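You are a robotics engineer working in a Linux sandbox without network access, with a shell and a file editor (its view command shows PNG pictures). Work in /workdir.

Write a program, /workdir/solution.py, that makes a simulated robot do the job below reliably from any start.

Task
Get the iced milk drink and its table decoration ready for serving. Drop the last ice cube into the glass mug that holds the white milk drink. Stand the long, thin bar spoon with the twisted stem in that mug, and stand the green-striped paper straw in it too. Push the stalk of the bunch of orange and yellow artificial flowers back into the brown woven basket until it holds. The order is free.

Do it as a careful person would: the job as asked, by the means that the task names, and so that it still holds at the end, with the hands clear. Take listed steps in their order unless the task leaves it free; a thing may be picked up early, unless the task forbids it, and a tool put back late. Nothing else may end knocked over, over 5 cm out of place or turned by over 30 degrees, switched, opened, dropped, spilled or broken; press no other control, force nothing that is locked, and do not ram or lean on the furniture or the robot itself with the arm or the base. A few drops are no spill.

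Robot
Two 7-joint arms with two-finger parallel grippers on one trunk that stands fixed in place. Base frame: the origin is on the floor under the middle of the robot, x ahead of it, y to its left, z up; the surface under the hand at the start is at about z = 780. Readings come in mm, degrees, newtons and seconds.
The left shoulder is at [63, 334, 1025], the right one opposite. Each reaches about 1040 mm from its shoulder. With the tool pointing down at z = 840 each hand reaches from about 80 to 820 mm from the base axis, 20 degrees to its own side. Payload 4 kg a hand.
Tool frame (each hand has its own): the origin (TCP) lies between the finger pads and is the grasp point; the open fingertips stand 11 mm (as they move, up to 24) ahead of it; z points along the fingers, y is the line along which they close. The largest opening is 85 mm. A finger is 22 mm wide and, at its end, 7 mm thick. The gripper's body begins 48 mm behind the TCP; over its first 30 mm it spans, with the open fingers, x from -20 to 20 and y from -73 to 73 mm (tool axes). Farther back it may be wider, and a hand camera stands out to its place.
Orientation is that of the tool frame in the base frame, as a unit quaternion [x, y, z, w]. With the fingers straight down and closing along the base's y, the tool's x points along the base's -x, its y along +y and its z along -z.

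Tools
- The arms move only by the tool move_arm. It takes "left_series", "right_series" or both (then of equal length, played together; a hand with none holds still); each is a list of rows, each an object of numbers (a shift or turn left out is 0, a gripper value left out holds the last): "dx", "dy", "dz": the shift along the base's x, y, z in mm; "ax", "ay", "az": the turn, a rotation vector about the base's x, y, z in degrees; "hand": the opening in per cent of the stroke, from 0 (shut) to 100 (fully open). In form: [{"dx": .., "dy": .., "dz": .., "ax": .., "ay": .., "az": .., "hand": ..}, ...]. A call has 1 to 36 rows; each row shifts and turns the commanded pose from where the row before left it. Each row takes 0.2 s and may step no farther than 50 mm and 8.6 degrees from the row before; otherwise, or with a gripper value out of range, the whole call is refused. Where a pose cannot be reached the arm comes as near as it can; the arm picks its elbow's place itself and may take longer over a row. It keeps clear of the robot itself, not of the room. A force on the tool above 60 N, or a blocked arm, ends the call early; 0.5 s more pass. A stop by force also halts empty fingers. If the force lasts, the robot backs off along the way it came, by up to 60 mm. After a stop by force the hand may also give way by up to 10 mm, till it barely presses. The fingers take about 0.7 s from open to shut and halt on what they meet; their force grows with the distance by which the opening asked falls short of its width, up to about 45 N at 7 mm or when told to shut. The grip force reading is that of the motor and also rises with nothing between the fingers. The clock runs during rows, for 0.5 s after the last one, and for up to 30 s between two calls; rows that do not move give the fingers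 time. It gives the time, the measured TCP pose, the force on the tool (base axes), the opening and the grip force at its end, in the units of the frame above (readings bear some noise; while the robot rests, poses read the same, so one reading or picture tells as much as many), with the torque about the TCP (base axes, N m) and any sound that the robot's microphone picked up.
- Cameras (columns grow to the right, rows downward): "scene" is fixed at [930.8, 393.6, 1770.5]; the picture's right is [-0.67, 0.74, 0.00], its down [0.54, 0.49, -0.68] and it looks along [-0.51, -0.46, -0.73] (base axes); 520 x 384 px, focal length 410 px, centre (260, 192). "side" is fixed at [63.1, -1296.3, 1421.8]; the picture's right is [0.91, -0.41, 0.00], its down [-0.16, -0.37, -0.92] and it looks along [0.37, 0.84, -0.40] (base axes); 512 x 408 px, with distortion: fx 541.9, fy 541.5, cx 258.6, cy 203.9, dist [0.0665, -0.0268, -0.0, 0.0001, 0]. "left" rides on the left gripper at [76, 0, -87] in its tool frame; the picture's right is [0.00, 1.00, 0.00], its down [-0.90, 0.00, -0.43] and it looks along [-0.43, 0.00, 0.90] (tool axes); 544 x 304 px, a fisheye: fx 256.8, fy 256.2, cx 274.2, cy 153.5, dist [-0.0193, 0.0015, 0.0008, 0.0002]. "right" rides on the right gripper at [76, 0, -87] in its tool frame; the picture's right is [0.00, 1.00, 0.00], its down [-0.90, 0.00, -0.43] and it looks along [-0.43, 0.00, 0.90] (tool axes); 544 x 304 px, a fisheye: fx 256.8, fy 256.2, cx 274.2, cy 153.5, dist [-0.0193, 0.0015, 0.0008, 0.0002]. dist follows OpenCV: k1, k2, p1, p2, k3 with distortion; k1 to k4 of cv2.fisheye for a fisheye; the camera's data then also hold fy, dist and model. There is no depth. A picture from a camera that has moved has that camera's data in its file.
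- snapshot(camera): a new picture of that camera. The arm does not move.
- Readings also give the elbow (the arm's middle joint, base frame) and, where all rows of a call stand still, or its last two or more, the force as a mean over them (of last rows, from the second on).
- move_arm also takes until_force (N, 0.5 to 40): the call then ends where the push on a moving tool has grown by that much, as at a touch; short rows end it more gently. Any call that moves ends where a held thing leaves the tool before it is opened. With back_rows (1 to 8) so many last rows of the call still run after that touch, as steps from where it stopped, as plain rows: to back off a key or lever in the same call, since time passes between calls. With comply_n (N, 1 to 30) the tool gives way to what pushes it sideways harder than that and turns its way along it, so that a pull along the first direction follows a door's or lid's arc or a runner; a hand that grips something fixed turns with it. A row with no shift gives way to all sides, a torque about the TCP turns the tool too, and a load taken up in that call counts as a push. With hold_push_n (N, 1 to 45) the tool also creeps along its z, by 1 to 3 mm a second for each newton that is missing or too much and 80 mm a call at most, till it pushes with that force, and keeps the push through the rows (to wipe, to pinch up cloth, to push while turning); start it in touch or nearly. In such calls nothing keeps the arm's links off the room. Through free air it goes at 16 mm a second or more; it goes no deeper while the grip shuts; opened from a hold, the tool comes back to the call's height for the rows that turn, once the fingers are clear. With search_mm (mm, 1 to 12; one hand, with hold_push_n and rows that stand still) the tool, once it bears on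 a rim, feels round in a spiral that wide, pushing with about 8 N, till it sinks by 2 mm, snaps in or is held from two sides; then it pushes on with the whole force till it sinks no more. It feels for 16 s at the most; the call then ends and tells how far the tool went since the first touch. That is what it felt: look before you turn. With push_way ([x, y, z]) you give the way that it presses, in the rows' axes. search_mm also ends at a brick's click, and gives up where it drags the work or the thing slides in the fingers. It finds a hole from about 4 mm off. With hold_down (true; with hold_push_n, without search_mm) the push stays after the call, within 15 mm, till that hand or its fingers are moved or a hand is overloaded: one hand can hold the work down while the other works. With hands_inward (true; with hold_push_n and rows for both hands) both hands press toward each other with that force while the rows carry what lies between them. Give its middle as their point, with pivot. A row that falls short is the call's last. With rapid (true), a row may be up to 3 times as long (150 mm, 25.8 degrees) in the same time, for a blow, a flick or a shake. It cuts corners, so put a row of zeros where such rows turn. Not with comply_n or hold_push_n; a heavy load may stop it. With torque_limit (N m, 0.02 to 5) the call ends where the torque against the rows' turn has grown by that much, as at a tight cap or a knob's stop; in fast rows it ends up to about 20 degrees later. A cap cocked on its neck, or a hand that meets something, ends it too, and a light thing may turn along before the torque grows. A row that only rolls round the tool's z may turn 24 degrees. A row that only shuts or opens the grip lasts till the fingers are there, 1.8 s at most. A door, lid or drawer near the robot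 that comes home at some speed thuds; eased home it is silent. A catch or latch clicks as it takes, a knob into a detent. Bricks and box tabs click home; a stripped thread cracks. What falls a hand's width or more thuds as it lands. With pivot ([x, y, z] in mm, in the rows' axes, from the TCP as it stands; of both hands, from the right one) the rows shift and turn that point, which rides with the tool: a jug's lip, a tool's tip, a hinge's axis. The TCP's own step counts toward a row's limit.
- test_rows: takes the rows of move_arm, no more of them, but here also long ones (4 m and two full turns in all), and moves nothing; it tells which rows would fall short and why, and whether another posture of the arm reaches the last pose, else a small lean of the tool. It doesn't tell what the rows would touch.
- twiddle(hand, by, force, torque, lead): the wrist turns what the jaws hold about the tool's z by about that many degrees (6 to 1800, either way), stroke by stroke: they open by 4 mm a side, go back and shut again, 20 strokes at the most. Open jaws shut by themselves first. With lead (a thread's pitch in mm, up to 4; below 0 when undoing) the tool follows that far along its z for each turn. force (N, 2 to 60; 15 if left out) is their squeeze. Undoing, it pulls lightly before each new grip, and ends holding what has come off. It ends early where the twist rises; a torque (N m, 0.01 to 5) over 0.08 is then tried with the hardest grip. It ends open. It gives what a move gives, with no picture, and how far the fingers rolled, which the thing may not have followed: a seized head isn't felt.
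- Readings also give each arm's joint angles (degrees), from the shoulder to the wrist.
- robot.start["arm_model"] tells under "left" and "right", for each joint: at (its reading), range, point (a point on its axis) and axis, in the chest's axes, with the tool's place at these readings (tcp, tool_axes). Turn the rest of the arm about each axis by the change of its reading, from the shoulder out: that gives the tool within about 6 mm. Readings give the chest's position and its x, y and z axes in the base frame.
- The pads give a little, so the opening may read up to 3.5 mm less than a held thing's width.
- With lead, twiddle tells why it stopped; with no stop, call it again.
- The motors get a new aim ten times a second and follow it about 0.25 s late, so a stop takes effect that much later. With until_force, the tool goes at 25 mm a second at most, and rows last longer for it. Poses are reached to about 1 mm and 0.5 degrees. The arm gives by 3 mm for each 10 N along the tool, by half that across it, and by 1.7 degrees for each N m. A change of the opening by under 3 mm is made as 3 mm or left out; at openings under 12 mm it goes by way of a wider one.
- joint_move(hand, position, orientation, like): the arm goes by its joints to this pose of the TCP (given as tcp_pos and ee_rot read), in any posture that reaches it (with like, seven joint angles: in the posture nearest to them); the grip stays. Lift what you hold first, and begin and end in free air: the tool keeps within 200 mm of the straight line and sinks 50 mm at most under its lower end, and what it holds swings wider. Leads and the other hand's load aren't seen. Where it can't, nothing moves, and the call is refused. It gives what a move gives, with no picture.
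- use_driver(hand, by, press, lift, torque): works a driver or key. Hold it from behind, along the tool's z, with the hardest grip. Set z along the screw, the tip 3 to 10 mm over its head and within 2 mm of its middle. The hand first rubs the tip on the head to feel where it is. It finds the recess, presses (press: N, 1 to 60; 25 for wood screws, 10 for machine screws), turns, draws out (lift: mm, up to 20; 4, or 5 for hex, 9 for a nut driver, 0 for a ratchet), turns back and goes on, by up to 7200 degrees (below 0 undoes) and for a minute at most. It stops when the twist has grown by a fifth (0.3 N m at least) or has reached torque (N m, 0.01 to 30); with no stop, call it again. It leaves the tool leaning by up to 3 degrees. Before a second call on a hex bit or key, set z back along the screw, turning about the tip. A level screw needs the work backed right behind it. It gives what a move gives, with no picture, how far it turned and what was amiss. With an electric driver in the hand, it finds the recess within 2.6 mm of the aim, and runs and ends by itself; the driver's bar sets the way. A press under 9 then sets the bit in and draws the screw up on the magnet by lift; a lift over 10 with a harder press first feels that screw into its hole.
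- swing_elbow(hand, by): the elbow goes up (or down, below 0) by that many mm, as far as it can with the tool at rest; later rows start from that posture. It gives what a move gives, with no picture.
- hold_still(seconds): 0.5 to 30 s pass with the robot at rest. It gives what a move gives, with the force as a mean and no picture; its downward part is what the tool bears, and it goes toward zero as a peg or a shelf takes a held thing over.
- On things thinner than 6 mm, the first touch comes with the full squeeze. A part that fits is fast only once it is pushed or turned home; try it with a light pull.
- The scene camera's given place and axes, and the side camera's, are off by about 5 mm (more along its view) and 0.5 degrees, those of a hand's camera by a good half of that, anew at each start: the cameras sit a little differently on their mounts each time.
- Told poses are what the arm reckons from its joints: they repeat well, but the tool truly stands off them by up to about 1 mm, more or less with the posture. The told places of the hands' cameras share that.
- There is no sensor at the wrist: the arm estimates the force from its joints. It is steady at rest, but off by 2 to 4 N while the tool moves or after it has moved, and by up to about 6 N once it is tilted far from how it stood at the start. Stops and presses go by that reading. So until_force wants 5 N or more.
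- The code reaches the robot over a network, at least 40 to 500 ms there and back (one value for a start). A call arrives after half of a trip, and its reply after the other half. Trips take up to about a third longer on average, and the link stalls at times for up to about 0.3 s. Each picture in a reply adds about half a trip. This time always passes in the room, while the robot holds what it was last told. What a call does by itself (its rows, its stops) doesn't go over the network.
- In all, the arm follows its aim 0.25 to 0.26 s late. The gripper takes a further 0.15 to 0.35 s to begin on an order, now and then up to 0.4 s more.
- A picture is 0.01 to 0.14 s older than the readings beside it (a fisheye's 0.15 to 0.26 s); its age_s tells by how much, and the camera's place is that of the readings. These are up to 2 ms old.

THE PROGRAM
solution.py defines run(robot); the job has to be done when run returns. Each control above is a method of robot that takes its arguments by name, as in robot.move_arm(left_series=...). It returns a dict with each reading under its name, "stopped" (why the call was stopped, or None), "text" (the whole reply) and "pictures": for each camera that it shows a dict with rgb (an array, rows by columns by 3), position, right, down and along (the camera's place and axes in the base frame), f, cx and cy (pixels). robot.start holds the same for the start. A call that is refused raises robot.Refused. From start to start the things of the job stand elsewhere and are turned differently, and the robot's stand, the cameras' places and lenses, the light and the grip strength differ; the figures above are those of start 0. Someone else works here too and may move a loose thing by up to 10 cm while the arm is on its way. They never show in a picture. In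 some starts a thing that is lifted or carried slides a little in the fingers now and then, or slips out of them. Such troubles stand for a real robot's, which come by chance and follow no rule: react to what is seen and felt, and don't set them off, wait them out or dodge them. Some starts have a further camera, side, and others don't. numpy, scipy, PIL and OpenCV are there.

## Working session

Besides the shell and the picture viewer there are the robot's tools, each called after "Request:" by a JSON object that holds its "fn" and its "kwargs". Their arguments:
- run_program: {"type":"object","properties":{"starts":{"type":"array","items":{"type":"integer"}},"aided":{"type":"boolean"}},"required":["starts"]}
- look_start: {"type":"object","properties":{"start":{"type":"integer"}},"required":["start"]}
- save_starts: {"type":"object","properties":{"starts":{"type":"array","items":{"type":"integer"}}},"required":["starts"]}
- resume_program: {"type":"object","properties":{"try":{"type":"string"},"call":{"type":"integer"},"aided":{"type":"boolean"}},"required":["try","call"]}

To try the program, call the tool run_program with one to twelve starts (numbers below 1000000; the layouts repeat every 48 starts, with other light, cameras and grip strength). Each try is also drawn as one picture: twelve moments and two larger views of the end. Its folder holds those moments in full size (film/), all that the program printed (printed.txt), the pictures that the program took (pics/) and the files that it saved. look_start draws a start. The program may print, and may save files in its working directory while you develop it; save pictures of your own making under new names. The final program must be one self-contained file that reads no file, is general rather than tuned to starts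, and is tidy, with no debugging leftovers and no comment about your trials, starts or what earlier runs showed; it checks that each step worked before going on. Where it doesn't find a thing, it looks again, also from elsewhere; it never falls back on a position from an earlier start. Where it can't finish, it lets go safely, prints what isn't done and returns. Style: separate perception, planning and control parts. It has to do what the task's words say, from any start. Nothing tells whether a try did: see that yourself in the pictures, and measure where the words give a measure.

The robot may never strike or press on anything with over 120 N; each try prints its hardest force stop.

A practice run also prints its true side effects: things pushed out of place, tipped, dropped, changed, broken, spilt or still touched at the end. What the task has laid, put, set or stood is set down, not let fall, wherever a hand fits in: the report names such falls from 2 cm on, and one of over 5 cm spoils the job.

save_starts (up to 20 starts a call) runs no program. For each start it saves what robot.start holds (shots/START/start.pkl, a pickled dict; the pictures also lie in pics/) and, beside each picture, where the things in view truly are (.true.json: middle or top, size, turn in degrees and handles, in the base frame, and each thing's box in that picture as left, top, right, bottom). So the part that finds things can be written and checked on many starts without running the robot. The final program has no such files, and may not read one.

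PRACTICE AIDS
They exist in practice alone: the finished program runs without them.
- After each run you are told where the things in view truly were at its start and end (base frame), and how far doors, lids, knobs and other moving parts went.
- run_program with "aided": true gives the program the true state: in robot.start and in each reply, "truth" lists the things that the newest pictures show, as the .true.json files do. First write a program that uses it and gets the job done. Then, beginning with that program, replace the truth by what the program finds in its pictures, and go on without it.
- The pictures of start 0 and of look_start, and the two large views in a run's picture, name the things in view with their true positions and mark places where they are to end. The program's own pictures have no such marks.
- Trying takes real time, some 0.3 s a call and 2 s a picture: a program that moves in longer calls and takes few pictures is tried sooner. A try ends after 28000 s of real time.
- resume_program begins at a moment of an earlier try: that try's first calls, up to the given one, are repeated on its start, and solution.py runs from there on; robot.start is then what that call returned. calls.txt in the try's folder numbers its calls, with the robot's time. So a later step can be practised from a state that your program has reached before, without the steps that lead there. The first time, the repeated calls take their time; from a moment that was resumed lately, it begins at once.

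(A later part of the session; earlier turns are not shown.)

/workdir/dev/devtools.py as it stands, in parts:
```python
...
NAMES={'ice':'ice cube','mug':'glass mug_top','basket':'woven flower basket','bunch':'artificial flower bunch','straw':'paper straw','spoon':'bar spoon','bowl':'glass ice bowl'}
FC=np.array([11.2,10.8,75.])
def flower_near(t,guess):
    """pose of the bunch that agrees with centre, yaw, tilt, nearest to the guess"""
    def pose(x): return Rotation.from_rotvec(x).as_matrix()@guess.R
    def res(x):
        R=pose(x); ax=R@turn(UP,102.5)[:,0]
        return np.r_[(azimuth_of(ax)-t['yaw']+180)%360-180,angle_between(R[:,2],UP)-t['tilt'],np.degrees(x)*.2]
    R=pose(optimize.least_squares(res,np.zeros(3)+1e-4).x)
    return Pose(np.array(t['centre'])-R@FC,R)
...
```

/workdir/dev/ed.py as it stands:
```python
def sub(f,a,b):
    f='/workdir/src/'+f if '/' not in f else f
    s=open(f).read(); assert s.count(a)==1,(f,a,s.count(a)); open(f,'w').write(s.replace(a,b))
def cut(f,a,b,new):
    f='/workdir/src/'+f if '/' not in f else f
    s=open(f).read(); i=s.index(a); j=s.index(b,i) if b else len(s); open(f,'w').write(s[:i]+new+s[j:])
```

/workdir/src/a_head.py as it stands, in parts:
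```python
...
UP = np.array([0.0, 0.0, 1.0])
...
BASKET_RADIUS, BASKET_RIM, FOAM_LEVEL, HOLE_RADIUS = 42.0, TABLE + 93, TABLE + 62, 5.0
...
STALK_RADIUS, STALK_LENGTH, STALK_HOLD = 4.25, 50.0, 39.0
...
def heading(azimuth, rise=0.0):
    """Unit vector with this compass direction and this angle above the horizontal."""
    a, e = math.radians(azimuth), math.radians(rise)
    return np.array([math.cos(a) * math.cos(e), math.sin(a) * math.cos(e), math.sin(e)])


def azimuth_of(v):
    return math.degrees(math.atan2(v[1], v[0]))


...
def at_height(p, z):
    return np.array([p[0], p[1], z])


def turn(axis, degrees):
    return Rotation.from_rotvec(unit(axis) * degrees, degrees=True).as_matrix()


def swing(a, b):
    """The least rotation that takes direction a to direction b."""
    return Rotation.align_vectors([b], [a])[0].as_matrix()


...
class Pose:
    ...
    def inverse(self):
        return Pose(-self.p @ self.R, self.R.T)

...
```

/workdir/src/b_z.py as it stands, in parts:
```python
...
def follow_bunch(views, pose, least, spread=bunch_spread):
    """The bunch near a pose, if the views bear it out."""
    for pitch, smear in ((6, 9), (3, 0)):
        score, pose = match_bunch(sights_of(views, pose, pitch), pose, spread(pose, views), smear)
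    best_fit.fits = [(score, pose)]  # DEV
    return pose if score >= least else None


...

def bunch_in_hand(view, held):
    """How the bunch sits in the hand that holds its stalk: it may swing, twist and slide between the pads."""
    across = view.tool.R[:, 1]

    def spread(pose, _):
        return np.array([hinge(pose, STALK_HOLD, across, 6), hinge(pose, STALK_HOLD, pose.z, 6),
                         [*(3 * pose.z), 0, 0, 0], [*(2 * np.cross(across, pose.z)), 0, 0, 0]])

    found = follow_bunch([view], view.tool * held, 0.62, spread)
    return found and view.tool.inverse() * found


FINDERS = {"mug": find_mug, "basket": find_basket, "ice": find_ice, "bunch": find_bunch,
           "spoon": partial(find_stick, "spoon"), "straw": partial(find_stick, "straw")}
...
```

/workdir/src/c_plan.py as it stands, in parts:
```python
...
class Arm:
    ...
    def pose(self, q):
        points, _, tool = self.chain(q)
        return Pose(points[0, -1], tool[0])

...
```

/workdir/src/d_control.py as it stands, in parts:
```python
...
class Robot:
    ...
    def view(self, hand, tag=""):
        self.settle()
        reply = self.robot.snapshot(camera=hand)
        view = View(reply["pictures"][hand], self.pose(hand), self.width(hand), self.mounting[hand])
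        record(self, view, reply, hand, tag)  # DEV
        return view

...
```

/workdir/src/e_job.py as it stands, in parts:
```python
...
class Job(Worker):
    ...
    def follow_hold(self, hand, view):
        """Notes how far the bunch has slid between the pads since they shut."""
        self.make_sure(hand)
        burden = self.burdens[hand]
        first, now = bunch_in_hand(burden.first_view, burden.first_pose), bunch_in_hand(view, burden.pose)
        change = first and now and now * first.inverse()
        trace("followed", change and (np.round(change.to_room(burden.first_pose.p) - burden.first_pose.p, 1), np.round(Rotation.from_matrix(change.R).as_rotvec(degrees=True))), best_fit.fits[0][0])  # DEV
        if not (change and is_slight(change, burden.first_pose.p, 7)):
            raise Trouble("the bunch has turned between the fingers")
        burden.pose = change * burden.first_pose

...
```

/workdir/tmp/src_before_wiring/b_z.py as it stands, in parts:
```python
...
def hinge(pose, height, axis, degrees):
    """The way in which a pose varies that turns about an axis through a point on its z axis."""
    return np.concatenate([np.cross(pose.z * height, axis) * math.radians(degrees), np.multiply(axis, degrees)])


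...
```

```bash
cd /workdir; python - <<'E'
exec(open('dev/ed.py').read())
cut('b_z.py','def bunch_in_hand','FINDERS = {','''def bunch_in_hand(view, held):
    """How the bunch sits in the hand that holds its stalk: it may swing and twist between the pads."""
    def spread(pose, _):
        return np.array([hinge(pose, STALK_HOLD, axis, 6) for axis in (view.tool.R[:, 1], pose.z)])

    found = follow_bunch([view], view.tool * held, 0.6, spread)
    return found and view.tool.inverse() * found


''')
sub('e_job.py','bunch_in_hand(burden.first_view, burden.first_pose), bunch_in_hand(view, burden.pose)','(bunch_in_hand(v, burden.first_pose) for v in (burden.first_view, view))')
E
cat > dev/tips.py <<'E'
"""tips.py GLOB [lo hi]: true stalk tip against the hole"""
exec(open('/workdir/dev/load.py').read())
for d in sorted(glob.glob('/workdir/runs/'+sys.argv[1])):
    L=pickle.load(open(d+'/log.pkl','rb')); B=None; print(d[14:])
    for k,e in enumerate(L):
        B=e['truth'].get(NAMES['basket'],B); t=e['truth'].get(NAMES['bunch'])
        if len(sys.argv)>2 and not int(sys.argv[2])<=k<=int(sys.argv[3]): continue
        if not t or t['centre'][1]>100 or t['centre'][2]>925: continue
        if e['tag'] in('entered','handover') : g=Pose(np.zeros(3),swing(UP,heading(azimuth_of(e['tool'][1][:,2]),90-t['tilt']))@turn(UP,t['yaw']-102.5))
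        elif 'g' not in dir(): continue
        b=flower_near(t,g)
        if e['tag'] not in('hover hole','near bunch'): print(' ',k,e['hand'][0],e['tag'][:10].ljust(10),'c',t['centre'],'tilt',t['tilt'],'yaw',t['yaw'],'c-hole',np.round(np.array(t['centre'])-turn(UP,t['yaw']-102.5)@FC-at_height(B['centre'],FOAM_LEVEL)),'tip',np.round(b.p-at_height(B['centre'],FOAM_LEVEL)),'basket',B['centre'],B.get('tilt'),'*' if NAMES['basket'] in e['truth'] else '')
E
python dev/tips.py '053_start104' 30 60 | sed -E 's/\.0//g; s/ +/ /g'; python dev/tips.py '053_start115' | sed -E 's/\.0//g; s/ +/ /g' | head -22;  python dev/tips.py '053_start116' 30 44| sed -E 's/\.0//g; s/ +/ /g'
```

```text
053_start104
 35 l entered c [654, -232, 904] tilt 13 yaw -82 c-hole [ 7. -13. -13.] tip [ -1. 2. -10.] basket [659, -209, 826] 0 *
 36 l handover c [652, -225, 909] tilt 7 yaw -82 c-hole [ 5. -7. -8.] tip [ 1. 1. -7.] basket [659, -208, 826] 0 *
 37 r hover bunc c [652, -225, 909] tilt 7 yaw -82 c-hole [ 5. -7. -8.] tip [ 1. 1. -7.] basket [659, -208, 826] 0 *
 39 r at bunch c [651, -225, 909] tilt 7 yaw -82 c-hole [ 4. -7. -8.] tip [-0. 1. -7.] basket [659, -208, 826] 0 *
 40 r shut crown c [651, -225, 907] tilt 7 yaw -85 c-hole [ 5. -9. -10.] tip [ 0. -1. -9.] basket [659, -207, 826] 0 *
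 41 l backed c [650, -225, 905] tilt 7 yaw -85 c-hole [ 4. -8. -12.] tip [ -1. 0. -11.] basket [659, -208, 826] 0 *
 53 l entered c [648, -226, 906] tilt 13 yaw -103 c-hole [ 8. -14. -11.] tip [ -0. 1. -10.] basket [655, -207, 826] 0 *
 54 l handover c [646, -219, 909] tilt 7 yaw -102 c-hole [ 5. -8. -8.] tip [ 0. 0. -8.] basket [656, -206, 826] 0 *
 55 r hover bunc c [646, -219, 909] tilt 8 yaw -102 c-hole [ 5. -8. -8.] tip [-0. 1. -8.] basket [656, -206, 826] 0 *
 57 r at bunch c [646, -219, 909] tilt 8 yaw -103 c-hole [ 5. -8. -8.] tip [-0. 1. -8.] basket [656, -206, 826] 0 *
 58 r shut crown c [646, -219, 908] tilt 8 yaw -101 c-hole [ 5. -9. -9.] tip [-0. 1. -9.] basket [656, -205, 826] 0 *
 59 l backed c [646, -218, 905] tilt 8 yaw -101 c-hole [ 5. -9. -12.] tip [ -0. 1. -12.] basket [656, -204, 826] 0 *
053_start115
 25 l entered c [620, -246, 913] tilt 15 yaw -115 c-hole [ -1. -17. -4.] tip [-1. 2. -1.] basket [636, -227, 826] 0 *
 27 l entered c [620, -240, 906] tilt 12 yaw -114 c-hole [ -1. -14. -11.] tip [-1. 2. -9.] basket [636, -224, 826] 0 *
 28 l handover c [620, -232, 911] tilt 6 yaw -114 c-hole [-1. -6. -6.] tip [-1. 2. -5.] basket [636, -224, 826] 0 *
 29 r hover bunc c [620, -232, 911] tilt 6 yaw -113 c-hole [-1. -6. -6.] tip [-1. 2. -5.] basket [636, -224, 826] 0 *
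 31 r at bunch c [620, -232, 910] tilt 6 yaw -110 c-hole [-2. -6. -7.] tip [-2. 2. -6.] basket [637, -223, 826] 0 *
 32 r shut crown c [621, -232, 909] tilt 5 yaw -109 c-hole [-1. -6. -8.] tip [-1. 1. -7.] basket [637, -223, 826] 0 *
 33 l backed c [621, -233, 904] tilt 5 yaw -109 c-hole [ -1. -7. -13.] tip [ -1. -0. -12.] basket [637, -223, 826] 0 *
 45 l entered c [636, -223, 912] tilt 12 yaw 145 c-hole [ 1. -15. -5.] tip [ 1. 1. -7.] basket [634, -224, 826] 0 *
 46 l handover c [636, -216, 915] tilt 6 yaw 145 c-hole [ 1. -9. -2.] tip [ 1. -1. -3.] basket [634, -223, 826] 0 *
 47 r hover bunc c [636, -216, 915] tilt 6 yaw 145 c-hole [ 1. -9. -2.] tip [ 1. -1. -3.] basket [634, -223, 826] 0 *
 49 r at bunch c [636, -214, 912] tilt 6 yaw 145 c-hole [ 0. -7. -5.] tip [-0. 1. -6.] basket [635, -223, 826] 0 *
 50 r shut crown c [638, -215, 911] tilt 7 yaw 143 c-hole [ 1. -8. -6.] tip [ 2. 1. -7.] basket [635, -222, 826] 0 *
 51 l backed c [635, -200, 913] tilt 34 yaw 168 c-hole [ 23. -33. -4.] tip [ 5. 7. -0.] basket [617, -182, 826] 0 *
 52 r inspect c [657, -302, 851] tilt 154 yaw -70 c-hole [ 53. -115. -66.] tip [ 4. -95. 67.] basket [614, -175, 826] 0 *
 53 r inspect c [657, -302, 851] tilt 154 yaw -70 c-hole [ 53. -115. -66.] tip [ 4. -95. 67.] basket [614, -175, 826] 0 *
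 54 r hover spoo c [657, -302, 851] tilt 154 yaw -70 c-hole [ 53. -115. -66.] tip [ 4. -95. 67.] basket [614, -175, 826] 0 *
 55 r near spoon c [657, -302, 851] tilt 154 yaw -70 c-hole [ 53. -115. -66.] tip [ 4. -95. 67.] basket [614, -175, 826] 0 *
 56 r at spoon c [657, -302, 851] tilt 154 yaw -70 c-hole [ 53. -115. -66.] tip [ 4. -95. 67.] basket [614, -175, 826] 0 *
 57 r shut spoon c [657, -302, 851] tilt 154 yaw -70 c-hole [ 53. -115. -66.] tip [ 4. -95. 67.] basket [614, -175, 826] 0 *
 58 r up spoon c [657, -302, 851] tilt 154 yaw -70 c-hole [ 53. -115. -66.] tip [ 4. -95. 67.] basket [614, -175, 826] 0 *
 60 l mouth spoo c [657, -302, 851] tilt 154 yaw -70 c-hole [ 53. -115. -66.] tip [ 4. -95. 67.] basket [614, -175, 826] 0 *
053_start116
 35 l entered c [929, -147, 915] tilt 14 yaw -74 c-hole [ 11. -10. -2.] tip [-3. 3. 0.] basket [929, -126, 826] 0 *
 37 l entered c [926, -147, 907] tilt 14 yaw -74 c-hole [ 14. -12. -10.] tip [ 0. 1. -8.] basket [923, -124, 826] 0 *
 38 l handover c [921, -141, 911] tilt 8 yaw -74 c-hole [ 9. -7. -6.] tip [ 1. 1. -5.] basket [923, -123, 826] 0 *
 39 r hover bunc c [921, -141, 911] tilt 8 yaw -74 c-hole [ 9. -7. -6.] tip [ 1. 1. -5.] basket [923, -123, 826] 0 *
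 41 r at bunch c [921, -141, 911] tilt 8 yaw -74 c-hole [ 9. -7. -6.] tip [ 1. 1. -5.] basket [923, -123, 826] 0 *
 42 r shut crown c [920, -140, 911] tilt 8 yaw -74 c-hole [ 8. -6. -6.] tip [-0. 2. -5.] basket [923, -123, 826] 0 *
 43 l backed c [919, -138, 911] tilt 8 yaw -74 c-hole [ 9. -7. -6.] tip [ 1. 1. -5.] basket [921, -120, 826] 0 *
 44 r inspect c [715, -99, 850] tilt 75 yaw -83 c-hole [-39. 12. -67.] tip [-72. 74. -8.] basket [766, -101, 836] 75 *
```

```bash
cd /workdir; seg(){ n=$(grep -n "$2" runs/$1/trace.txt | sed -n "${5:-1}p" | cut -d: -f1); sed -n "$((n-$3)),$((n+$4))p" runs/$1/trace.txt | sed -E 's/ q \[[^]]*\]//; s/; the commanded.*//; s/\{.until_force.: /u/; s/rows //' | cut -c1-130; }; declare -f seg > dev/seg.sh; echo 116; seg 053_start116 "shut crown" 2 18; echo 115; seg 053_start115 "shut crown" 3 12 2; echo 104;  seg 053_start104 "shut crown" 3 8 1
```

```text
116
    view 41 right at bunch
[358.9] right 1 p [916.1, -143.5, 986.8] F [2.6, -1.2, -1.9] w 37.9 41.4
    view 42 right shut crown
[361.7] left 1 p [914.3, -114.0, 883.1] F [-0.9, 0.3, -1.2] w 22.3 0.1
[364.1] left 9 p [825.7, -30.8, 939.7] F [-1.2, -1.9, -2.1] w 22.3 0.1
    view 43 left backed
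[368.1] right 9 p [891.0, -112.8, 987.7] F [0.7, 0.2, -0.2] w 37.9 41.5
[370.3] right 9 u8} p [891.2, -112.3, 967.5] F [0.8, 0.7, 0.3] w 37.9 42.0 stopped in row 8 (right hand): the force on the tool ch
    slid to 14.2
[371.8] right 4 p [891.9, -112.7, 967.6] F [0.2, 0.9, 7.9] w 37.9 41.7
[373.3] right 4 p [892.5, -112.7, 966.9] F [-2.1, -0.1, 15.9] w 37.9 41.7
[374.8] right 4 p [893.4, -114.5, 948.7] F [1.2, -0.9, 8.1] w 37.7 40.3 heard: snap
    pressed to -4.6 True 8.1
[375.8] right 2 p [893.4, -114.9, 949.2] F [0.7, 0.6, -0.7] w 37.7 39.6
[377.4] right 1 p [893.4, -115.2, 949.6] F [1.8, 0.1, -0.2] w 37.7 4.1
[380.1] right 6 p [856.4, -147.8, 984.1] F [1.7, 0.3, -1.5] w 37.7 4.0
[383.1] right 8 p [856.8, -148.1, 1064.1] F [0.6, 0.5, -1.4] w 37.7 3.5
[385.9] left 10 p [825.3, -31.0, 1080.1] F [-0.9, 0.0, -2.4] w 22.3 0.1
    ranked left 4 [(0, 22), (0, 22), (0, 22), (0, 22)]
[389.2] hop left p [685.1, 273.9, 1078.8] F [-0.8, -1.2, -0.6] w 22.3 0.1
[391.2] hop left p [531.3, 425.9, 1105.6] F [0.7, -0.5, 0.0] w 22.3 0.1
115
[443.7] right 11 u12} p [652.3, -243.0, 993.7] F [-0.9, -3.4, 7.4] w 46.5 1.2
    view 49 right at bunch
[446.6] right 1 p [652.4, -241.5, 996.4] F [-2.6, 0.1, 11.3] w 19.2 43.4
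    view 50 right shut crown
[449.3] left 1 p [633.4, -205.9, 884.1] F [-0.2, 7.8, -3.6] w 22.4 0.1
[450.3] left 9 p [632.8, -174.9, 897.6] F [0.0, 3.2, 1.4] w 22.4 0.4 stopped in row 3 (right hand): the held thing left the tool
[452.4] left 7 p [631.4, -83.3, 937.8] F [0.3, 3.8, 0.7] w 22.4 0.1
    view 51 left backed
[456.9] right 8 p [644.1, -207.1, 992.2] F [-1.5, 1.2, 1.3] w 0.0 35.3
[460.1] right 9 u8} p [644.2, -207.2, 947.2] F [0.3, 1.3, 0.0] w 0.0 34.6
    slid to -10.6
    pressed to -10.6 False 0.0
[460.9] right 1 p [644.4, -207.4, 948.7] F [0.2, 1.1, -0.4] w 0.0 34.8
[462.4] right 1 p [644.4, -207.3, 948.6] F [0.2, 1.1, -0.4] w 36.0 0.2
[464.6] right 7 p [628.6, -215.7, 1006.0] F [0.4, 0.3, -1.9] w 36.0 0.0
[467.7] right 8 p [627.7, -215.6, 1085.0] F [1.1, 1.0, -1.2] w 36.0 0.0
104
[348.6] right 10 u12} p [655.6, -218.7, 991.1] F [2.6, -0.6, 1.3] w 46.4 0.1
    view 39 right at bunch
[352.0] right 1 p [656.0, -218.3, 994.0] F [1.5, -1.2, 5.5] w 20.0 46.8
    view 40 right shut crown
[354.9] left 1 p [651.1, -193.2, 881.0] F [3.3, -2.2, -1.3] w 22.4 0.1
[357.3] left 9 p [593.5, -84.5, 932.4] F [3.7, -3.5, -2.5] w 22.4 0.0
    view 41 left backed
[361.4] right 10 p [631.8, -182.4, 991.8] F [1.9, -0.1, -0.7] w 20.0 47.5
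[363.0] right 9 u8} p [632.2, -182.7, 982.6] F [1.2, 1.0, 1.4] w 20.0 46.9 stopped in row 5 (right hand): the force on the tool ch
    slid to 24.4
[365.9] right 10 p [630.6, -182.6, 1132.1] F [0.3, 0.7, 0.0] w 20.0 47.0
[368.5] left 10 p [594.4, -84.6, 1072.0] F [3.5, -2.2, -2.7] w 22.4 0.0
```

```bash
cd /workdir; ls; wc -l src/*.py; cat dev/b.sh
```

```text
dev
pics
runs
shots
solution.py
src
start0
tmp
  145 src/a_head.py
  217 src/b_see.py
  295 src/b_t.py
  149 src/b_z.py
  256 src/c_plan.py
  204 src/c_task.py
  146 src/d_control.py
  513 src/e_job.py
 1925 total
#!/bin/bash
# dev/b.sh aided | dev | final
cd /workdir
case $1 in
 aided) (cat src/*.py dev/devtools.py; echo; echo "find=true_find") > solution.py;;
 dev) cat src/*.py dev/devtools.py > solution.py;;
esac
```

```bash
cd /workdir; cat src/e_job.py | head -450
```

```text
@dataclass
class Burden:
    """A thing in a hand: its name, the way it is held, its pose in the hand now and when the fingers shut on it."""
    name: str
    hold: Hold
    pose: Pose
    first_pose: Pose
    first_view: View = None


def is_slight(change, point, limit):
    """Whether a change of pose shifts a point by less than the limit, and turns it little."""
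    return norm(change.to_room(point) - point) < limit and Rotation.from_matrix(change.R).magnitude() < math.radians(15)


class Worker:
    """Knows where the things are and which hand holds what; looks for things, takes them up and sets them down."""

    def __init__(self, robot):
        self.bot = Robot(robot)
        self.places = {}
        self.last_seen = {}
        self.origins = {}
        self.burdens = {}
        self.misses = {hand: [] for hand in HANDS}

    def travel(self, hand, options, target=None, extra=NOTHING):
        """Takes the hand to the first pose of the best option; the later poses may come close to the target."""
        shapes = {name: shape_of(name, pose) for name, pose in self.places.items()}
        shape = shapes.pop(target, NOTHING)
        loads = {h: shape_of(b.name, b.pose) for h, b in self.burdens.items() if b.name not in self.places}
        return self.bot.travel(hand, options, np.vstack([extra, *shapes.values()]), shape, loads)

    def rest(self, hand):
        options = rest_poses(hand)
        if norm(self.bot.pose(hand).p - options[0][1][0].p) > 20:
            self.travel(hand, options)

    def survey(self):
        """Looks over the whole table with both hands' cameras, calibrates these and notes what they show."""
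        for hand in HANDS:
            self.bot.grip(hand, Robot.STROKE)
            self.rest(hand)
        views = {hand: [] for hand in HANDS}
        for hand in HANDS:
            for pose in survey_poses(hand):
                with suppress(Unreachable):
                    self.travel(hand, [(0, [pose])])
                    views[hand].append(self.bot.view(hand, "survey"))
            self.rest(hand)
            calibrate(views[hand])
        for name in FINDERS:
            self.note(name, views["left"] + views["right"])

    def note(self, name, views, around=None):
        """Looks for a thing in the views, where it was or else around a spot, and notes and gives its pose."""
        expected = self.places.get(name)
        self.forget(name)
        found = FINDERS[name](views, middle_of(name, expected) if expected else around, expected)
        judged(name, views, found)  # DEV
        if found:
            self.places[name] = found
        return found

    def forget(self, name):
        if name in self.places:
            self.last_seen[name] = middle_of(name, self.places.pop(name))

    def look(self, hand, name, tag=""):
        """Finds a thing anew from where the hand is; gives how it has moved since."""
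        before = self.places[name]
        if not self.note(name, [self.bot.view(hand, tag + " " + name)]):
            raise Trouble(f"the {name} is not seen where it was")
        return self.places[name] * before.inverse()

    def views_of(self, spot, distance, rises=(70, 80, 60)):
        """Two views of a spot from different sides, by the empty hand that is nearest to it."""
        hand = min(HANDS, key=lambda h: (h in self.burdens, norm(spot - self.bot.planner.arms[h].shoulder)))
        self.rest(other_hand(hand))
        self.bot.grip(hand, Robot.STROKE)
        views, azimuths = [], np.arange(0, 360, 45) + self.bot.planner.random.uniform(0, 45)
        with suppress(Unreachable):
            for _ in range(2):
                self.travel(hand, watch_poses(spot, azimuths, rises, distance))
                views.append(self.bot.view(hand, "inspect"))
                azimuths = azimuth_of(views[0].eye.p - spot) + np.arange(90, 271, 30)
        return views

    def whereabouts(self, name):
        """The pose of a thing; if that is not known, the table is searched for it."""
        for spot in search_spots(self.last_seen.get(name)):
            if name not in self.places:
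                views = self.views_of(spot + UP * 90, 300)
                if views:
                    self.note(name, views, spot)
        if name not in self.places:
            raise Missing(f"the {name} is nowhere to be seen")
        return self.places[name]

    def approach(self, hand, name, options_for, opening=None):
        """Takes the hand to the first pose of an option, following the thing, and gives the option's poses."""
        for _ in range(4):
            options = shunning(options_for(self.whereabouts(name)), self.misses[hand])
            if opening:
                self.bot.grip(hand, opening)
            poses = self.travel(hand, options, name)
            change = self.look(hand, name, "hover")
            if is_slight(change, poses[-1].p, 20):
                return [change * pose for pose in poses]
        raise Trouble(f"the {name} does not stay in one place")

    def seize(self, hand, name, hold, options_for):
        """Shuts the fingers on a thing and gives the pose in which they did, and those that follow it; else the hand
        backs out again."""
        bot = self.bot
        hover, near, grip, *onward = self.approach(hand, name, options_for, hold.opening)
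        way_out = [hover]
        try:
            bot.move(hand, hover)
            bot.move(hand, near, step=10, until_force=12)
            before, change = self.places[name], self.look(hand, name, "near")
            if not is_slight(change, grip.p, 12):
                raise Trouble(f"the {name} has been moved")
            if hold.look_closely:
                near, grip, *onward = (change * pose for pose in (near, grip, *onward))
            else:
                self.places[name] = before
            way_out = [near, hover]
            bot.move(hand, near)
            if bot.feel(hand, grip, step=5, until_force=12) and norm(bot.pose(hand).p - grip.p) > 3:
                raise Trouble(f"the fingers meet something on their way to the {name}")
            bot.view(hand, "at " + name)  # DEV
            if name == "straw":
                bot.grip_gently(hand, STRAW_WIDTH)
            else:
                bot.grip(hand, 0)
            if not bot.holds(hand, hold):
                raise Trouble(f"the fingers stand at {bot.width(hand):.0f} mm and do not hold the {name}")
        except Trouble:
            self.misses[hand].append(grip)
            bot.grip(hand, hold.opening)
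            bot.leave(hand, *way_out)
            raise
        self.misses[hand].clear()
        return grip, onward

    def pick(self, hand, name, options_for):
        """Takes a thing up, unless the hand has it already."""
        if hand not in self.burdens:
            self.whereabouts(name)
            self.rest(other_hand(hand))
            grip, lift = self.seize(hand, name, HOLDS[name], options_for)
            origin = self.places.pop(name)
            if name == "straw" and origin.to_tool(grip.p)[2] < STICK_LENGTH[name] / 2:
                origin = reversed_stick(name, origin)
            self.origins[name], held = origin, grip.inverse() * origin
            self.burdens[hand] = Burden(name, HOLDS[name], held, held, self.bot.view(hand, "shut " + name))
            self.bot.leave(hand, *lift, step=12)
            self.bot.view(hand, "up " + name)  # DEV
        self.make_sure(hand)

    def make_sure(self, hand):
        if not self.bot.holds(hand, self.burdens[hand].hold):
            raise Trouble(f"the {self.burdens[hand].name} has slipped out of the {hand} hand")

    def let_go(self, hand, opening):
        burden = self.burdens.pop(hand)
        self.last_seen[burden.name] = middle_of(burden.name, self.bot.pose(hand) * burden.pose)
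        self.bot.grip(hand, opening)

    def take_stock(self):
        """Finds out which hand has lost what it held."""
        self.bot.settle()
        for hand, burden in list(self.burdens.items()):
            if not self.bot.holds(hand, burden.hold):
                self.let_go(hand, burden.hold.opening)

    def put_back(self):
        """Sets what the hands hold down where it was taken from."""
        bot = self.bot
        for hand, burden in list(self.burdens.items()):
            self.rest(other_hand(hand))
            options = put_backs(burden.name, self.origins[burden.name], burden.first_pose)
            _, slant, down, back, away = self.travel(hand, options)
            with bot.venture(hand, back, away):
                bot.feel(hand, slant, step=12, until_force=12) or bot.feel(hand, down, step=5, until_force=12)
                bot.view(hand, "put back")  # DEV
                self.let_go(hand, burden.hold.opening)


# ======================================================================================
# The job
# ======================================================================================

class Job(Worker):
    """Carries out the four steps, checks each, and tries again where one has failed."""

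    ATTEMPTS = 7
    STEPS = {"ice": "drop the ice cube into the mug", "bunch": "push the flowers into the basket",
             "spoon": "stand the bar spoon in the mug", "straw": "stand the straw in the mug"}

    def __init__(self, robot):
        super().__init__(robot)
        self.done = set()
        self.pressed_home = False

    def run(self):
        try:
            self.survey()
            for name in self.STEPS:
                self.carry_out(name)
            for hand in HANDS:
                self.rest(hand)
        except Trouble as trouble:
            print(f"Giving up: {trouble}")
        undone = [text for name, text in self.STEPS.items() if name not in self.done]
        print("Not done: " + "; ".join(undone) if undone else "The drink and its decoration are ready.")

    def carry_out(self, name):
        """Tries a step till its thing is seen where it belongs. The hands are empty afterwards."""
        step = {"ice": self.serve_ice, "bunch": self.plant_bunch}.get(name, partial(self.stand_stick, name))
        hands = HANDS if name == "bunch" else HANDS[::-1]
        try:
            for _ in range(self.ATTEMPTS):
                if isinstance(self.attempt(name, step, *hands), Unreachable):
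                    self.put_back()
                    hands = hands[::-1]
                self.attempt(name, self.check, name)
                if name in self.done:
                    return
        except Missing as missing:
            print(f"{name}: {missing}")
        self.put_back()

    def attempt(self, name, action, *arguments):
        """Gives the trouble that the action has run into, if any."""
        try:
            action(*arguments)
        except Missing:
            raise
        except Trouble as trouble:
            print(f"{name}: {trouble}")
            trace("TROUBLE", trouble)  # DEV
            self.take_stock()
            return trouble
        return None

    def check(self, name):
        """Once a thing has left the hands and is not known to lie on the table, looks whether it is in its place."""
        place = self.places.get(name)
        if self.burdens or (place and (name == "ice" or not stands(place))):
            return
        if name == "bunch":
            if place and self.is_in_basket():
                self.done.add(name)
        elif name in self.last_seen and norm((self.last_seen[name] - self.whereabouts("mug").p)[:2]) < 200:
            if any(self.is_in_mug(name) for _ in range(2)):
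                self.done.add(name)
            else:
                self.forget(name)

    def inspect_mug(self, distance=330):
        """Finds the mug anew, and the sticks that have been stood in it; gives the views that show them."""
        views = self.views_of(self.whereabouts("mug").p, distance)
        if not (views and self.note("mug", views)):
            raise Trouble("the mug is not seen where it was")
        for name in self.done.intersection(STICK_LENGTH):
            self.note_standing(name, views)
        return views

    def note_standing(self, name, views):
        found = standing_stick(name, views, self.places["mug"], self.places.get(name))
        judged(name, views, found)  # DEV
        if found:
            self.places[name] = found
        return found

    def is_in_mug(self, name):
        if name == "ice":
            return floating_ice(self.inspect_mug(240), self.places["mug"])
        return self.note_standing(name, self.inspect_mug())

    def is_in_basket(self):
        """Whether the bunch has been pressed home, and stands upright and deep in the foam."""
        views = self.views_of(self.places["bunch"].to_room(BUNCH_MIDDLE), 280, (55, 65, 75))
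        bunch = views and self.note("bunch", views)
        return bunch and self.pressed_home and bunch.p[2] < FOAM_LEVEL - 30 and angle_between(bunch.z, UP) < 10

    # The ice cube ---------------------------------------------------------------------------

    def serve_ice(self, hand, idle):
        bot = self.bot
        self.pick(hand, "ice", ice_grasps)
        self.whereabouts("mug")
        self.rest(idle)
        hover, release = self.approach(hand, "mug", partial(ice_drops, self.burdens[hand].pose))
        with bot.venture(hand, hover):
            bot.move(hand, hover)
            bot.move(hand, release, step=5, until_force=8)
            bot.view(hand, "release ice")  # DEV
            self.let_go(hand, bot.width(hand) + 9)

    # The spoon and the straw ----------------------------------------------------------------

    def stand_stick(self, name, hand, watcher):
        """One hand holds the stick over the mug; the other one's camera tells how the two stand to each other."""
        bot = self.bot
        self.pick(hand, name, partial(stick_grasps, name))
        hover, mouth, bottom, back, away = self.aim_stick(hand, watcher)
        try:
            bot.move(hand, hover, step=15)
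            bot.move(hand, mouth, step=5, until_force=6)
            self.confirm_mug(bot.view(watcher, "mouth " + name))
            bot.feel(hand, bottom, step=5, until_force=5)
            self.make_sure(hand)
            if bot.pose(hand).p[2] > bottom.p[2] + 30:
                raise Trouble(f"the {name} is stopped above the mug's bottom")
        except Trouble:
            bot.leave(hand, hover)
            raise
        bot.view(watcher, "bottom " + name)  # DEV
        self.places[name] = bot.pose(hand) * self.burdens[hand].pose
        self.let_go(hand, 40)
        bot.view(watcher, "released " + name)  # DEV
        bot.leave(hand, back, away)
        bot.view(watcher, "left " + name)  # DEV

    def aim_stick(self, hand, watcher):
        """Brings the held stick over the mug and finds how it sits in the fingers; gives the poses that stand it."""
        bot, burden = self.bot, self.burdens[hand]
        for _ in range(3):
            if "mug" not in self.places:
                self.inspect_mug()
            mug, held, shoulder = self.places["mug"], burden.pose, bot.planner.arms[hand].shoulder
            neighbour = self.places["spoon"] if "spoon" in self.done else None
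            self.rest(watcher)
            poses = self.travel(hand, stick_entries(burden.name, held, shoulder, mug, neighbour), "mug")
            seen = self.watch_stick(hand, watcher, poses)
            self.make_sure(hand)
            if not seen:
                self.put_back()
                raise Trouble(f"the {burden.name} is not seen in the {hand} hand")
            burden.pose = bot.pose(hand).inverse() * seen
            if angle_between(burden.pose.z, held.z) < 8:
                return [(pose * held * burden.pose.inverse()).shifted(self.places["mug"].p - mug.p) for pose in poses]
        raise Trouble(f"the {burden.name} keeps turning between the fingers")

    def watch_stick(self, hand, watcher, poses):
        """Looks at the mug and the held stick from the side, clear of the hand's poses; gives the stick's pose."""
        bot, burden = self.bot, self.burdens[hand]
        swept = np.vstack([carried(hand_balls(burden.hold.opening) + [0, 0, 0, 15], pose) for pose in poses])
        bot.grip(watcher, Robot.STROKE)
        for sides, rises in (((90, 75, 105), (45, 35, 55)), ((55, 125), (55, 45, 35)), ((70, 110), (30, 40, 60))):
            azimuths = [azimuth_of(poses[0].z) + sign * side for sign in (1, -1) for side in sides]
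            options = watch_poses(self.places["mug"].p + UP * 50, azimuths, rises, 320, (0, 90, 270))
            with suppress(Unreachable):
                self.travel(watcher, options, extra=swept)
                view = bot.view(watcher, "watch " + burden.name)
                self.confirm_mug(view)
                seen = held_stick(burden.name, view, bot.pose(hand) * burden.pose, STICK_HOLD[burden.name])
                judged(burden.name, [view], seen)  # DEV
                if seen:
                    return seen
        return None

    def confirm_mug(self, view):
        before = self.places["mug"]
        if not self.note("mug", [view]) or norm(self.places["mug"].p - before.p) > 15:
            self.forget("mug")
            raise Trouble("the mug is not seen where it was")

    # The bunch ------------------------------------------------------------------------------

    def plant_bunch(self, holder, presser):
        """One hand sets the stalk's tip into the hole. Its fingers cannot follow the stalk past the basket's rim,
        so the other hand takes the bunch over at the top and presses it home."""
        bot = self.bot
        self.put_back()
        if stands(self.whereabouts("bunch")):
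            self.rest(holder)
            self.take_crown(presser)
            self.press_home(presser)
            return
        self.pick(holder, "bunch", stalk_grasps)
        self.follow_hold(holder, bot.view(holder, "held bunch"))
        hover, hole = self.aim_stalk(holder, presser)
        try:
            self.thread_stalk(holder, hole)
            self.take_crown(presser)
        except Trouble:
            self.forget("bunch")
            self.rest(presser)
            bot.leave(holder, bot.aim[holder].shifted(UP * 30), hover)
            raise
        self.let_go(holder, HOLDS["bunch"].opening)
        back, away = stalk_exit(bot.aim[holder])
        bot.leave(holder, back)
        bot.view(holder, "backed")  # DEV
        with bot.venture(holder, away):
            self.press_home(presser)

    def follow_hold(self, hand, view):
        """Notes how far the bunch has slid between the pads since they shut."""
        self.make_sure(hand)
        burden = self.burdens[hand]
        first, now = (bunch_in_hand(v, burden.first_pose) for v in (burden.first_view, view))
        change = first and now and now * first.inverse()
        trace("followed", change and (np.round(change.to_room(burden.first_pose.p) - burden.first_pose.p, 1), np.round(Rotation.from_matrix(change.R).as_rotvec(degrees=True))), best_fit.fits[0][0])  # DEV
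        if not (change and is_slight(change, burden.first_pose.p, 7)):
            raise Trouble("the bunch has turned between the fingers")
        burden.pose = change * burden.first_pose

    def peek_at_hole(self, hand, expected):
        """Looks for the hole between the fingers that hold the bunch; a step aside may bring it into view."""
        start = self.bot.aim[hand]
        for aside in (0, 5, -5):
            self.bot.move(hand, start.shifted(start.R[:, 1] * aside))
            view = self.bot.view(hand, "hover hole")
            self.follow_hold(hand, view)
            hole = hole_in_slit(view, expected)
            judged("basket", [view], hole)  # DEV
            if hole:
                return hole
        return None

    def aim_stalk(self, hand, helper):
        """Brings the stalk over the basket; gives the hand's pose there and the hole's."""
        shoulder, inspected = self.bot.planner.arms[hand].shoulder, False
        for _ in range(4):
            basket = self.whereabouts("basket")
            self.rest(helper)
            hover = self.travel(hand, stalk_entries(self.burdens[hand].pose, shoulder, basket), "basket")[0]
            hole = self.peek_at_hole(hand, basket)
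            if hole or inspected:
                return hover, hole or basket
            found = self.note("basket", self.views_of(basket.p, 300))
            inspected = found and norm(found.p - basket.p) < 8
        raise Trouble("the basket does not stay in one place")

    def thread_stalk(self, hand, hole):
        """Sets the leaning stalk's tip on the near edge of the hole and slides it forward, so that it drops in.
        If it does not, it slides back, as it has dragged the light basket along, and starts from another spot."""
        bot, burden = self.bot, self.burdens[hand]
        azimuth = azimuth_of(bot.aim[hand].z)

        def entry(ahead, height, lean=STALK_LEAN):
            return stalk_entry(hole.p, burden.pose, azimuth, ahead, height, lean)

        bot.move(hand, entry(0, 45), step=15)
        for start in (-3.5, 1, -8, 5.5, -12.5):
```

```bash
cd /workdir; sed -n 450,520p src/e_job.py; cat src/d_control.py
```

```text
        for start in (-3.5, 1, -8, 5.5, -12.5):
            bot.move(hand, entry(8, 24), step=8, until_force=10)
            hole = self.places["basket"] = self.peek_at_hole(hand, hole) or hole
            bot.move(hand, entry(start, 6), step=6)
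            bot.move(hand, entry(start, -4), step=2)
            bot.move(hand, entry(start + 7, -4), step=1)
            bot.move(hand, entry(start + 6, -9), step=2)
            bot.view(hand, "entered")  # DEV
            bot.settle()
            trace("short", round(bot.pose(hand).p[2] - bot.aim[hand].p[2], 1), bot.reading["left_wrist_force"])  # DEV
            if bot.pose(hand).p[2] < bot.aim[hand].p[2] + 3.5:
                bot.move(hand, entry(start + 6, -5.5, STALK_RAISED), step=3)
                bot.view(hand, "handover")  # DEV
                self.places["bunch"] = bot.pose(hand) * burden.pose
                return
            bot.move(hand, entry(start + 6, -4), entry(start, -4), entry(start, 8), step=2)
        raise Trouble("the stalk does not find the hole")

    def take_crown(self, hand):
        """Pinches the topmost berry ball of the bunch whose stalk is in the hole."""
        bunch = self.places["bunch"]
        for tries_left in (3, 2, 1, 0):
            try:
                pinch, _ = self.seize(hand, "bunch", HOLDS["crown"], crown_grasps)
            except Trouble as trouble:
                if not tries_left or isinstance(trouble, Unreachable):
                    raise
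                print(f"bunch: {trouble}")
                self.places["bunch"] = bunch
            else:
                self.bot.view(hand, "shut crown")  # DEV
                held = pinch.inverse() * self.places.pop("bunch")
                self.burdens[hand] = Burden("bunch", HOLDS["crown"], held, held)
                return

    def press_home(self, hand):
        """Sets the bunch upright, lets the stalk slide down the hole and presses till it snaps in."""
        bot, held = self.bot, self.burdens[hand].pose
        bunch = bot.aim[hand] * held
        upright = bot.aim[hand].turned(swing(bunch.z, UP), bunch.p)
        home = upright.shifted(UP * (FOAM_LEVEL - 40 - bunch.p[2]))
        bot.feel(hand, upright, step=5) or bot.feel(hand, home.shifted(-UP * 10), step=5, until_force=8)
        trace("slid to", round(bot.pose(hand).p[2] - home.p[2], 1))  # DEV
        if bot.holds(hand, HOLDS["crown"]) and bot.pose(hand).p[2] > home.p[2] + 22:
            bot.leave(hand, upright.shifted(UP * 140))
            raise Trouble("the stalk does not slide down the hole")
        for _ in range(7):
            self.pressed_home = "snap" in bot.sounds or bot.push(hand) > 48
            if self.pressed_home or not bot.holds(hand, HOLDS["crown"]):
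                break
            bot.feel(hand, bot.aim[hand].shifted(-UP * 10), step=3)
        trace("pressed to", round(bot.pose(hand).p[2] - home.p[2], 1), self.pressed_home, bot.push(hand))  # DEV
        bot.leave(hand, bot.pose(hand).shifted(UP), step=10)
        self.places["bunch"] = home * held
        self.let_go(hand, HOLDS["crown"].opening - 10)
        back = bot.aim[hand].shifted(-bot.aim[hand].z * 60)
        bot.leave(hand, back, back.shifted(UP * 80), step=10)


def run(robot):
    try:  # DEV
        Job(robot).run()
    finally:  # DEV
        save_log()  # DEV
# ======================================================================================
# Control
# ======================================================================================

class Robot:
    """Moves the arms and the fingers, takes pictures and keeps the latest readings."""

    STROKE = 85.0

    def __init__(self, robot):
        self.robot = robot
        self.reading = robot.start
        self.planner = Planner(robot.start)
        self.aim = {hand: self.pose(hand) for hand in HANDS}
        self.sounds = ""
        self.mounting = {hand: Mounting() for hand in HANDS}

    def pose(self, hand):
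        rotation = Rotation.from_quat(self.reading[hand + "_ee_rot"]).as_matrix()
        return Pose(np.array(self.reading[hand + "_tcp_pos"]), rotation)

    def joints(self, hand):
        return np.array(self.reading[hand + "_joint angles"])

    def width(self, hand):
        return self.reading[hand + "_width"]

    def squeeze(self, hand):
        return self.reading[hand + "_grip_force"]

    def push(self, hand):
        """The force with which the hand presses down."""
        return self.reading[hand + "_wrist_force"][2]

    def holds(self, hand, hold):
        return hold.widths[0] < self.width(hand) < hold.widths[1] and self.squeeze(hand) > 1.5

    def settle(self):
        self.reading = self.robot.hold_still(seconds=0.5)

    def view(self, hand, tag=""):
        self.settle()
        reply = self.robot.snapshot(camera=hand)
        view = View(reply["pictures"][hand], self.pose(hand), self.width(hand), self.mounting[hand])
        record(self, view, reply, hand, tag)  # DEV
        return view

    def take(self, hand, reply):
        """Keeps the readings of a call that moved a hand; gives the reason if it was stopped."""
        self.reading = reply
        self.sounds += "".join(line for line in reply["text"].splitlines() if line.startswith("heard"))
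        if reply["stopped"]:
            self.aim[hand] = self.pose(hand)
        return reply["stopped"]

    def send(self, hand, rows, **options):
        reply = self.robot.move_arm(**{hand + "_series": rows}, **options)
        trace("rows", hand, len(rows), options, reply)  # DEV
        return self.take(hand, reply)

    def feel(self, hand, *goals, step=30.0, **options):
        """Leads the tool through the poses by rows; gives the reason if it was stopped."""
        poses = [self.aim[hand]]
        for goal in goals:
            poses += poses[-1].steps_to(goal, step, min(8.0, step / 3))
        rows = []
        for a, b in zip(poses, poses[1:]):
            values = np.concatenate([b.p - a.p, Rotation.from_matrix(b.R @ a.R.T).as_rotvec(degrees=True)])
            rows.append(dict(zip(("dx", "dy", "dz", "ax", "ay", "az"), map(float, values))))
        for first in range(0, len(rows), 36):
            stopped = self.send(hand, rows[first:first + 36], **options)
            if stopped:
                return stopped
        self.aim[hand] = poses[-1]
        return None

    def move(self, hand, *goals, **options):
        """Leads the tool through the poses by rows, where nothing should be in its way."""
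        stopped = self.feel(hand, *goals, **options)
        if stopped:
            raise Trouble(f"the {hand} hand was {stopped}")
        if norm(self.pose(hand).p - self.aim[hand].p) > 18:
            raise Trouble(f"the {hand} hand falls short of where it is sent")

    def leave(self, hand, *goals, step=15.0):
        """Leads the tool out of a narrow place, and goes on if a thing slips from it on the way."""
        for goal in goals:
            if self.feel(hand, goal, step=step):
                self.feel(hand, goal, step=step)

    @contextmanager
    def venture(self, hand, *way_out):
        """However the block ends, the hand leaves by these poses."""
        try:
            yield
        finally:
            self.leave(hand, *way_out)

    def grip(self, hand, opening):
        rows = [{"hand": float(np.clip(100 * opening / self.STROKE, 0, 100))}]
        if self.send(hand, rows):
            self.send(hand, rows)

    def grip_gently(self, hand, width):
        """Takes a thin-walled thing. The fingers land up to a millimetre off what is asked, so they are asked for
        just under its width, and anew until they bear on it."""
        for under in np.linspace(0.4, 0.8, 24):
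            self.grip(hand, width - under)
            if self.squeeze(hand) >= 3.5:
                return
            self.grip(hand, width + 8)

    def hop(self, hand, q):
        """Goes to a nearby posture by the joints, or by rows where that is refused; tells whether it got there."""
        goal = self.planner.arms[hand].pose(q)
        try:
            reply = self.robot.joint_move(hand=hand, position=goal.p.tolist(), like=q.tolist(),
                                          orientation=Rotation.from_matrix(goal.R).as_quat().tolist())
        except self.robot.Refused:
            trace("refused")  # DEV
            self.move(hand, goal)
        else:
            trace("hop", hand, "", "", reply)  # DEV
            self.aim[hand] = goal
            if self.take(hand, reply):
                raise Trouble(f"the {hand} hand was {reply['stopped']}")
        return np.abs(self.joints(hand) - q).max() < 20 and norm(self.pose(hand).p - goal.p) < 10

    def travel(self, hand, options, things, target, loads):
        """Cruises to the first pose of the best option that can be reached, and gives that option's poses."""
        other = other_hand(hand)
        other_arm = self.planner.whole_arm(other, self.joints(other), self.width(other), loads.get(other, NOTHING))
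        room = Room(other_arm, things, target, loads.get(hand, NOTHING), self.width(hand))
        for tries in (600, 1200, 2400):
            ranked = self.planner.choose(hand, self.joints(hand), options, room, tries)
            trace("ranked", hand, len(options), [(int(i), round(c)) for i, _, c in ranked[:4]])  # DEV
            for index, posture, _ in ranked[:5]:
                path = self.planner.route(hand, self.joints(hand), posture, room)
                if path is None:
                    continue
                if all(self.hop(hand, q) for q in self.planner.hops(hand, path)):
                    return options[index][1]
                break
        raise Unreachable(f"the {hand} arm finds no way to where it is needed")
```

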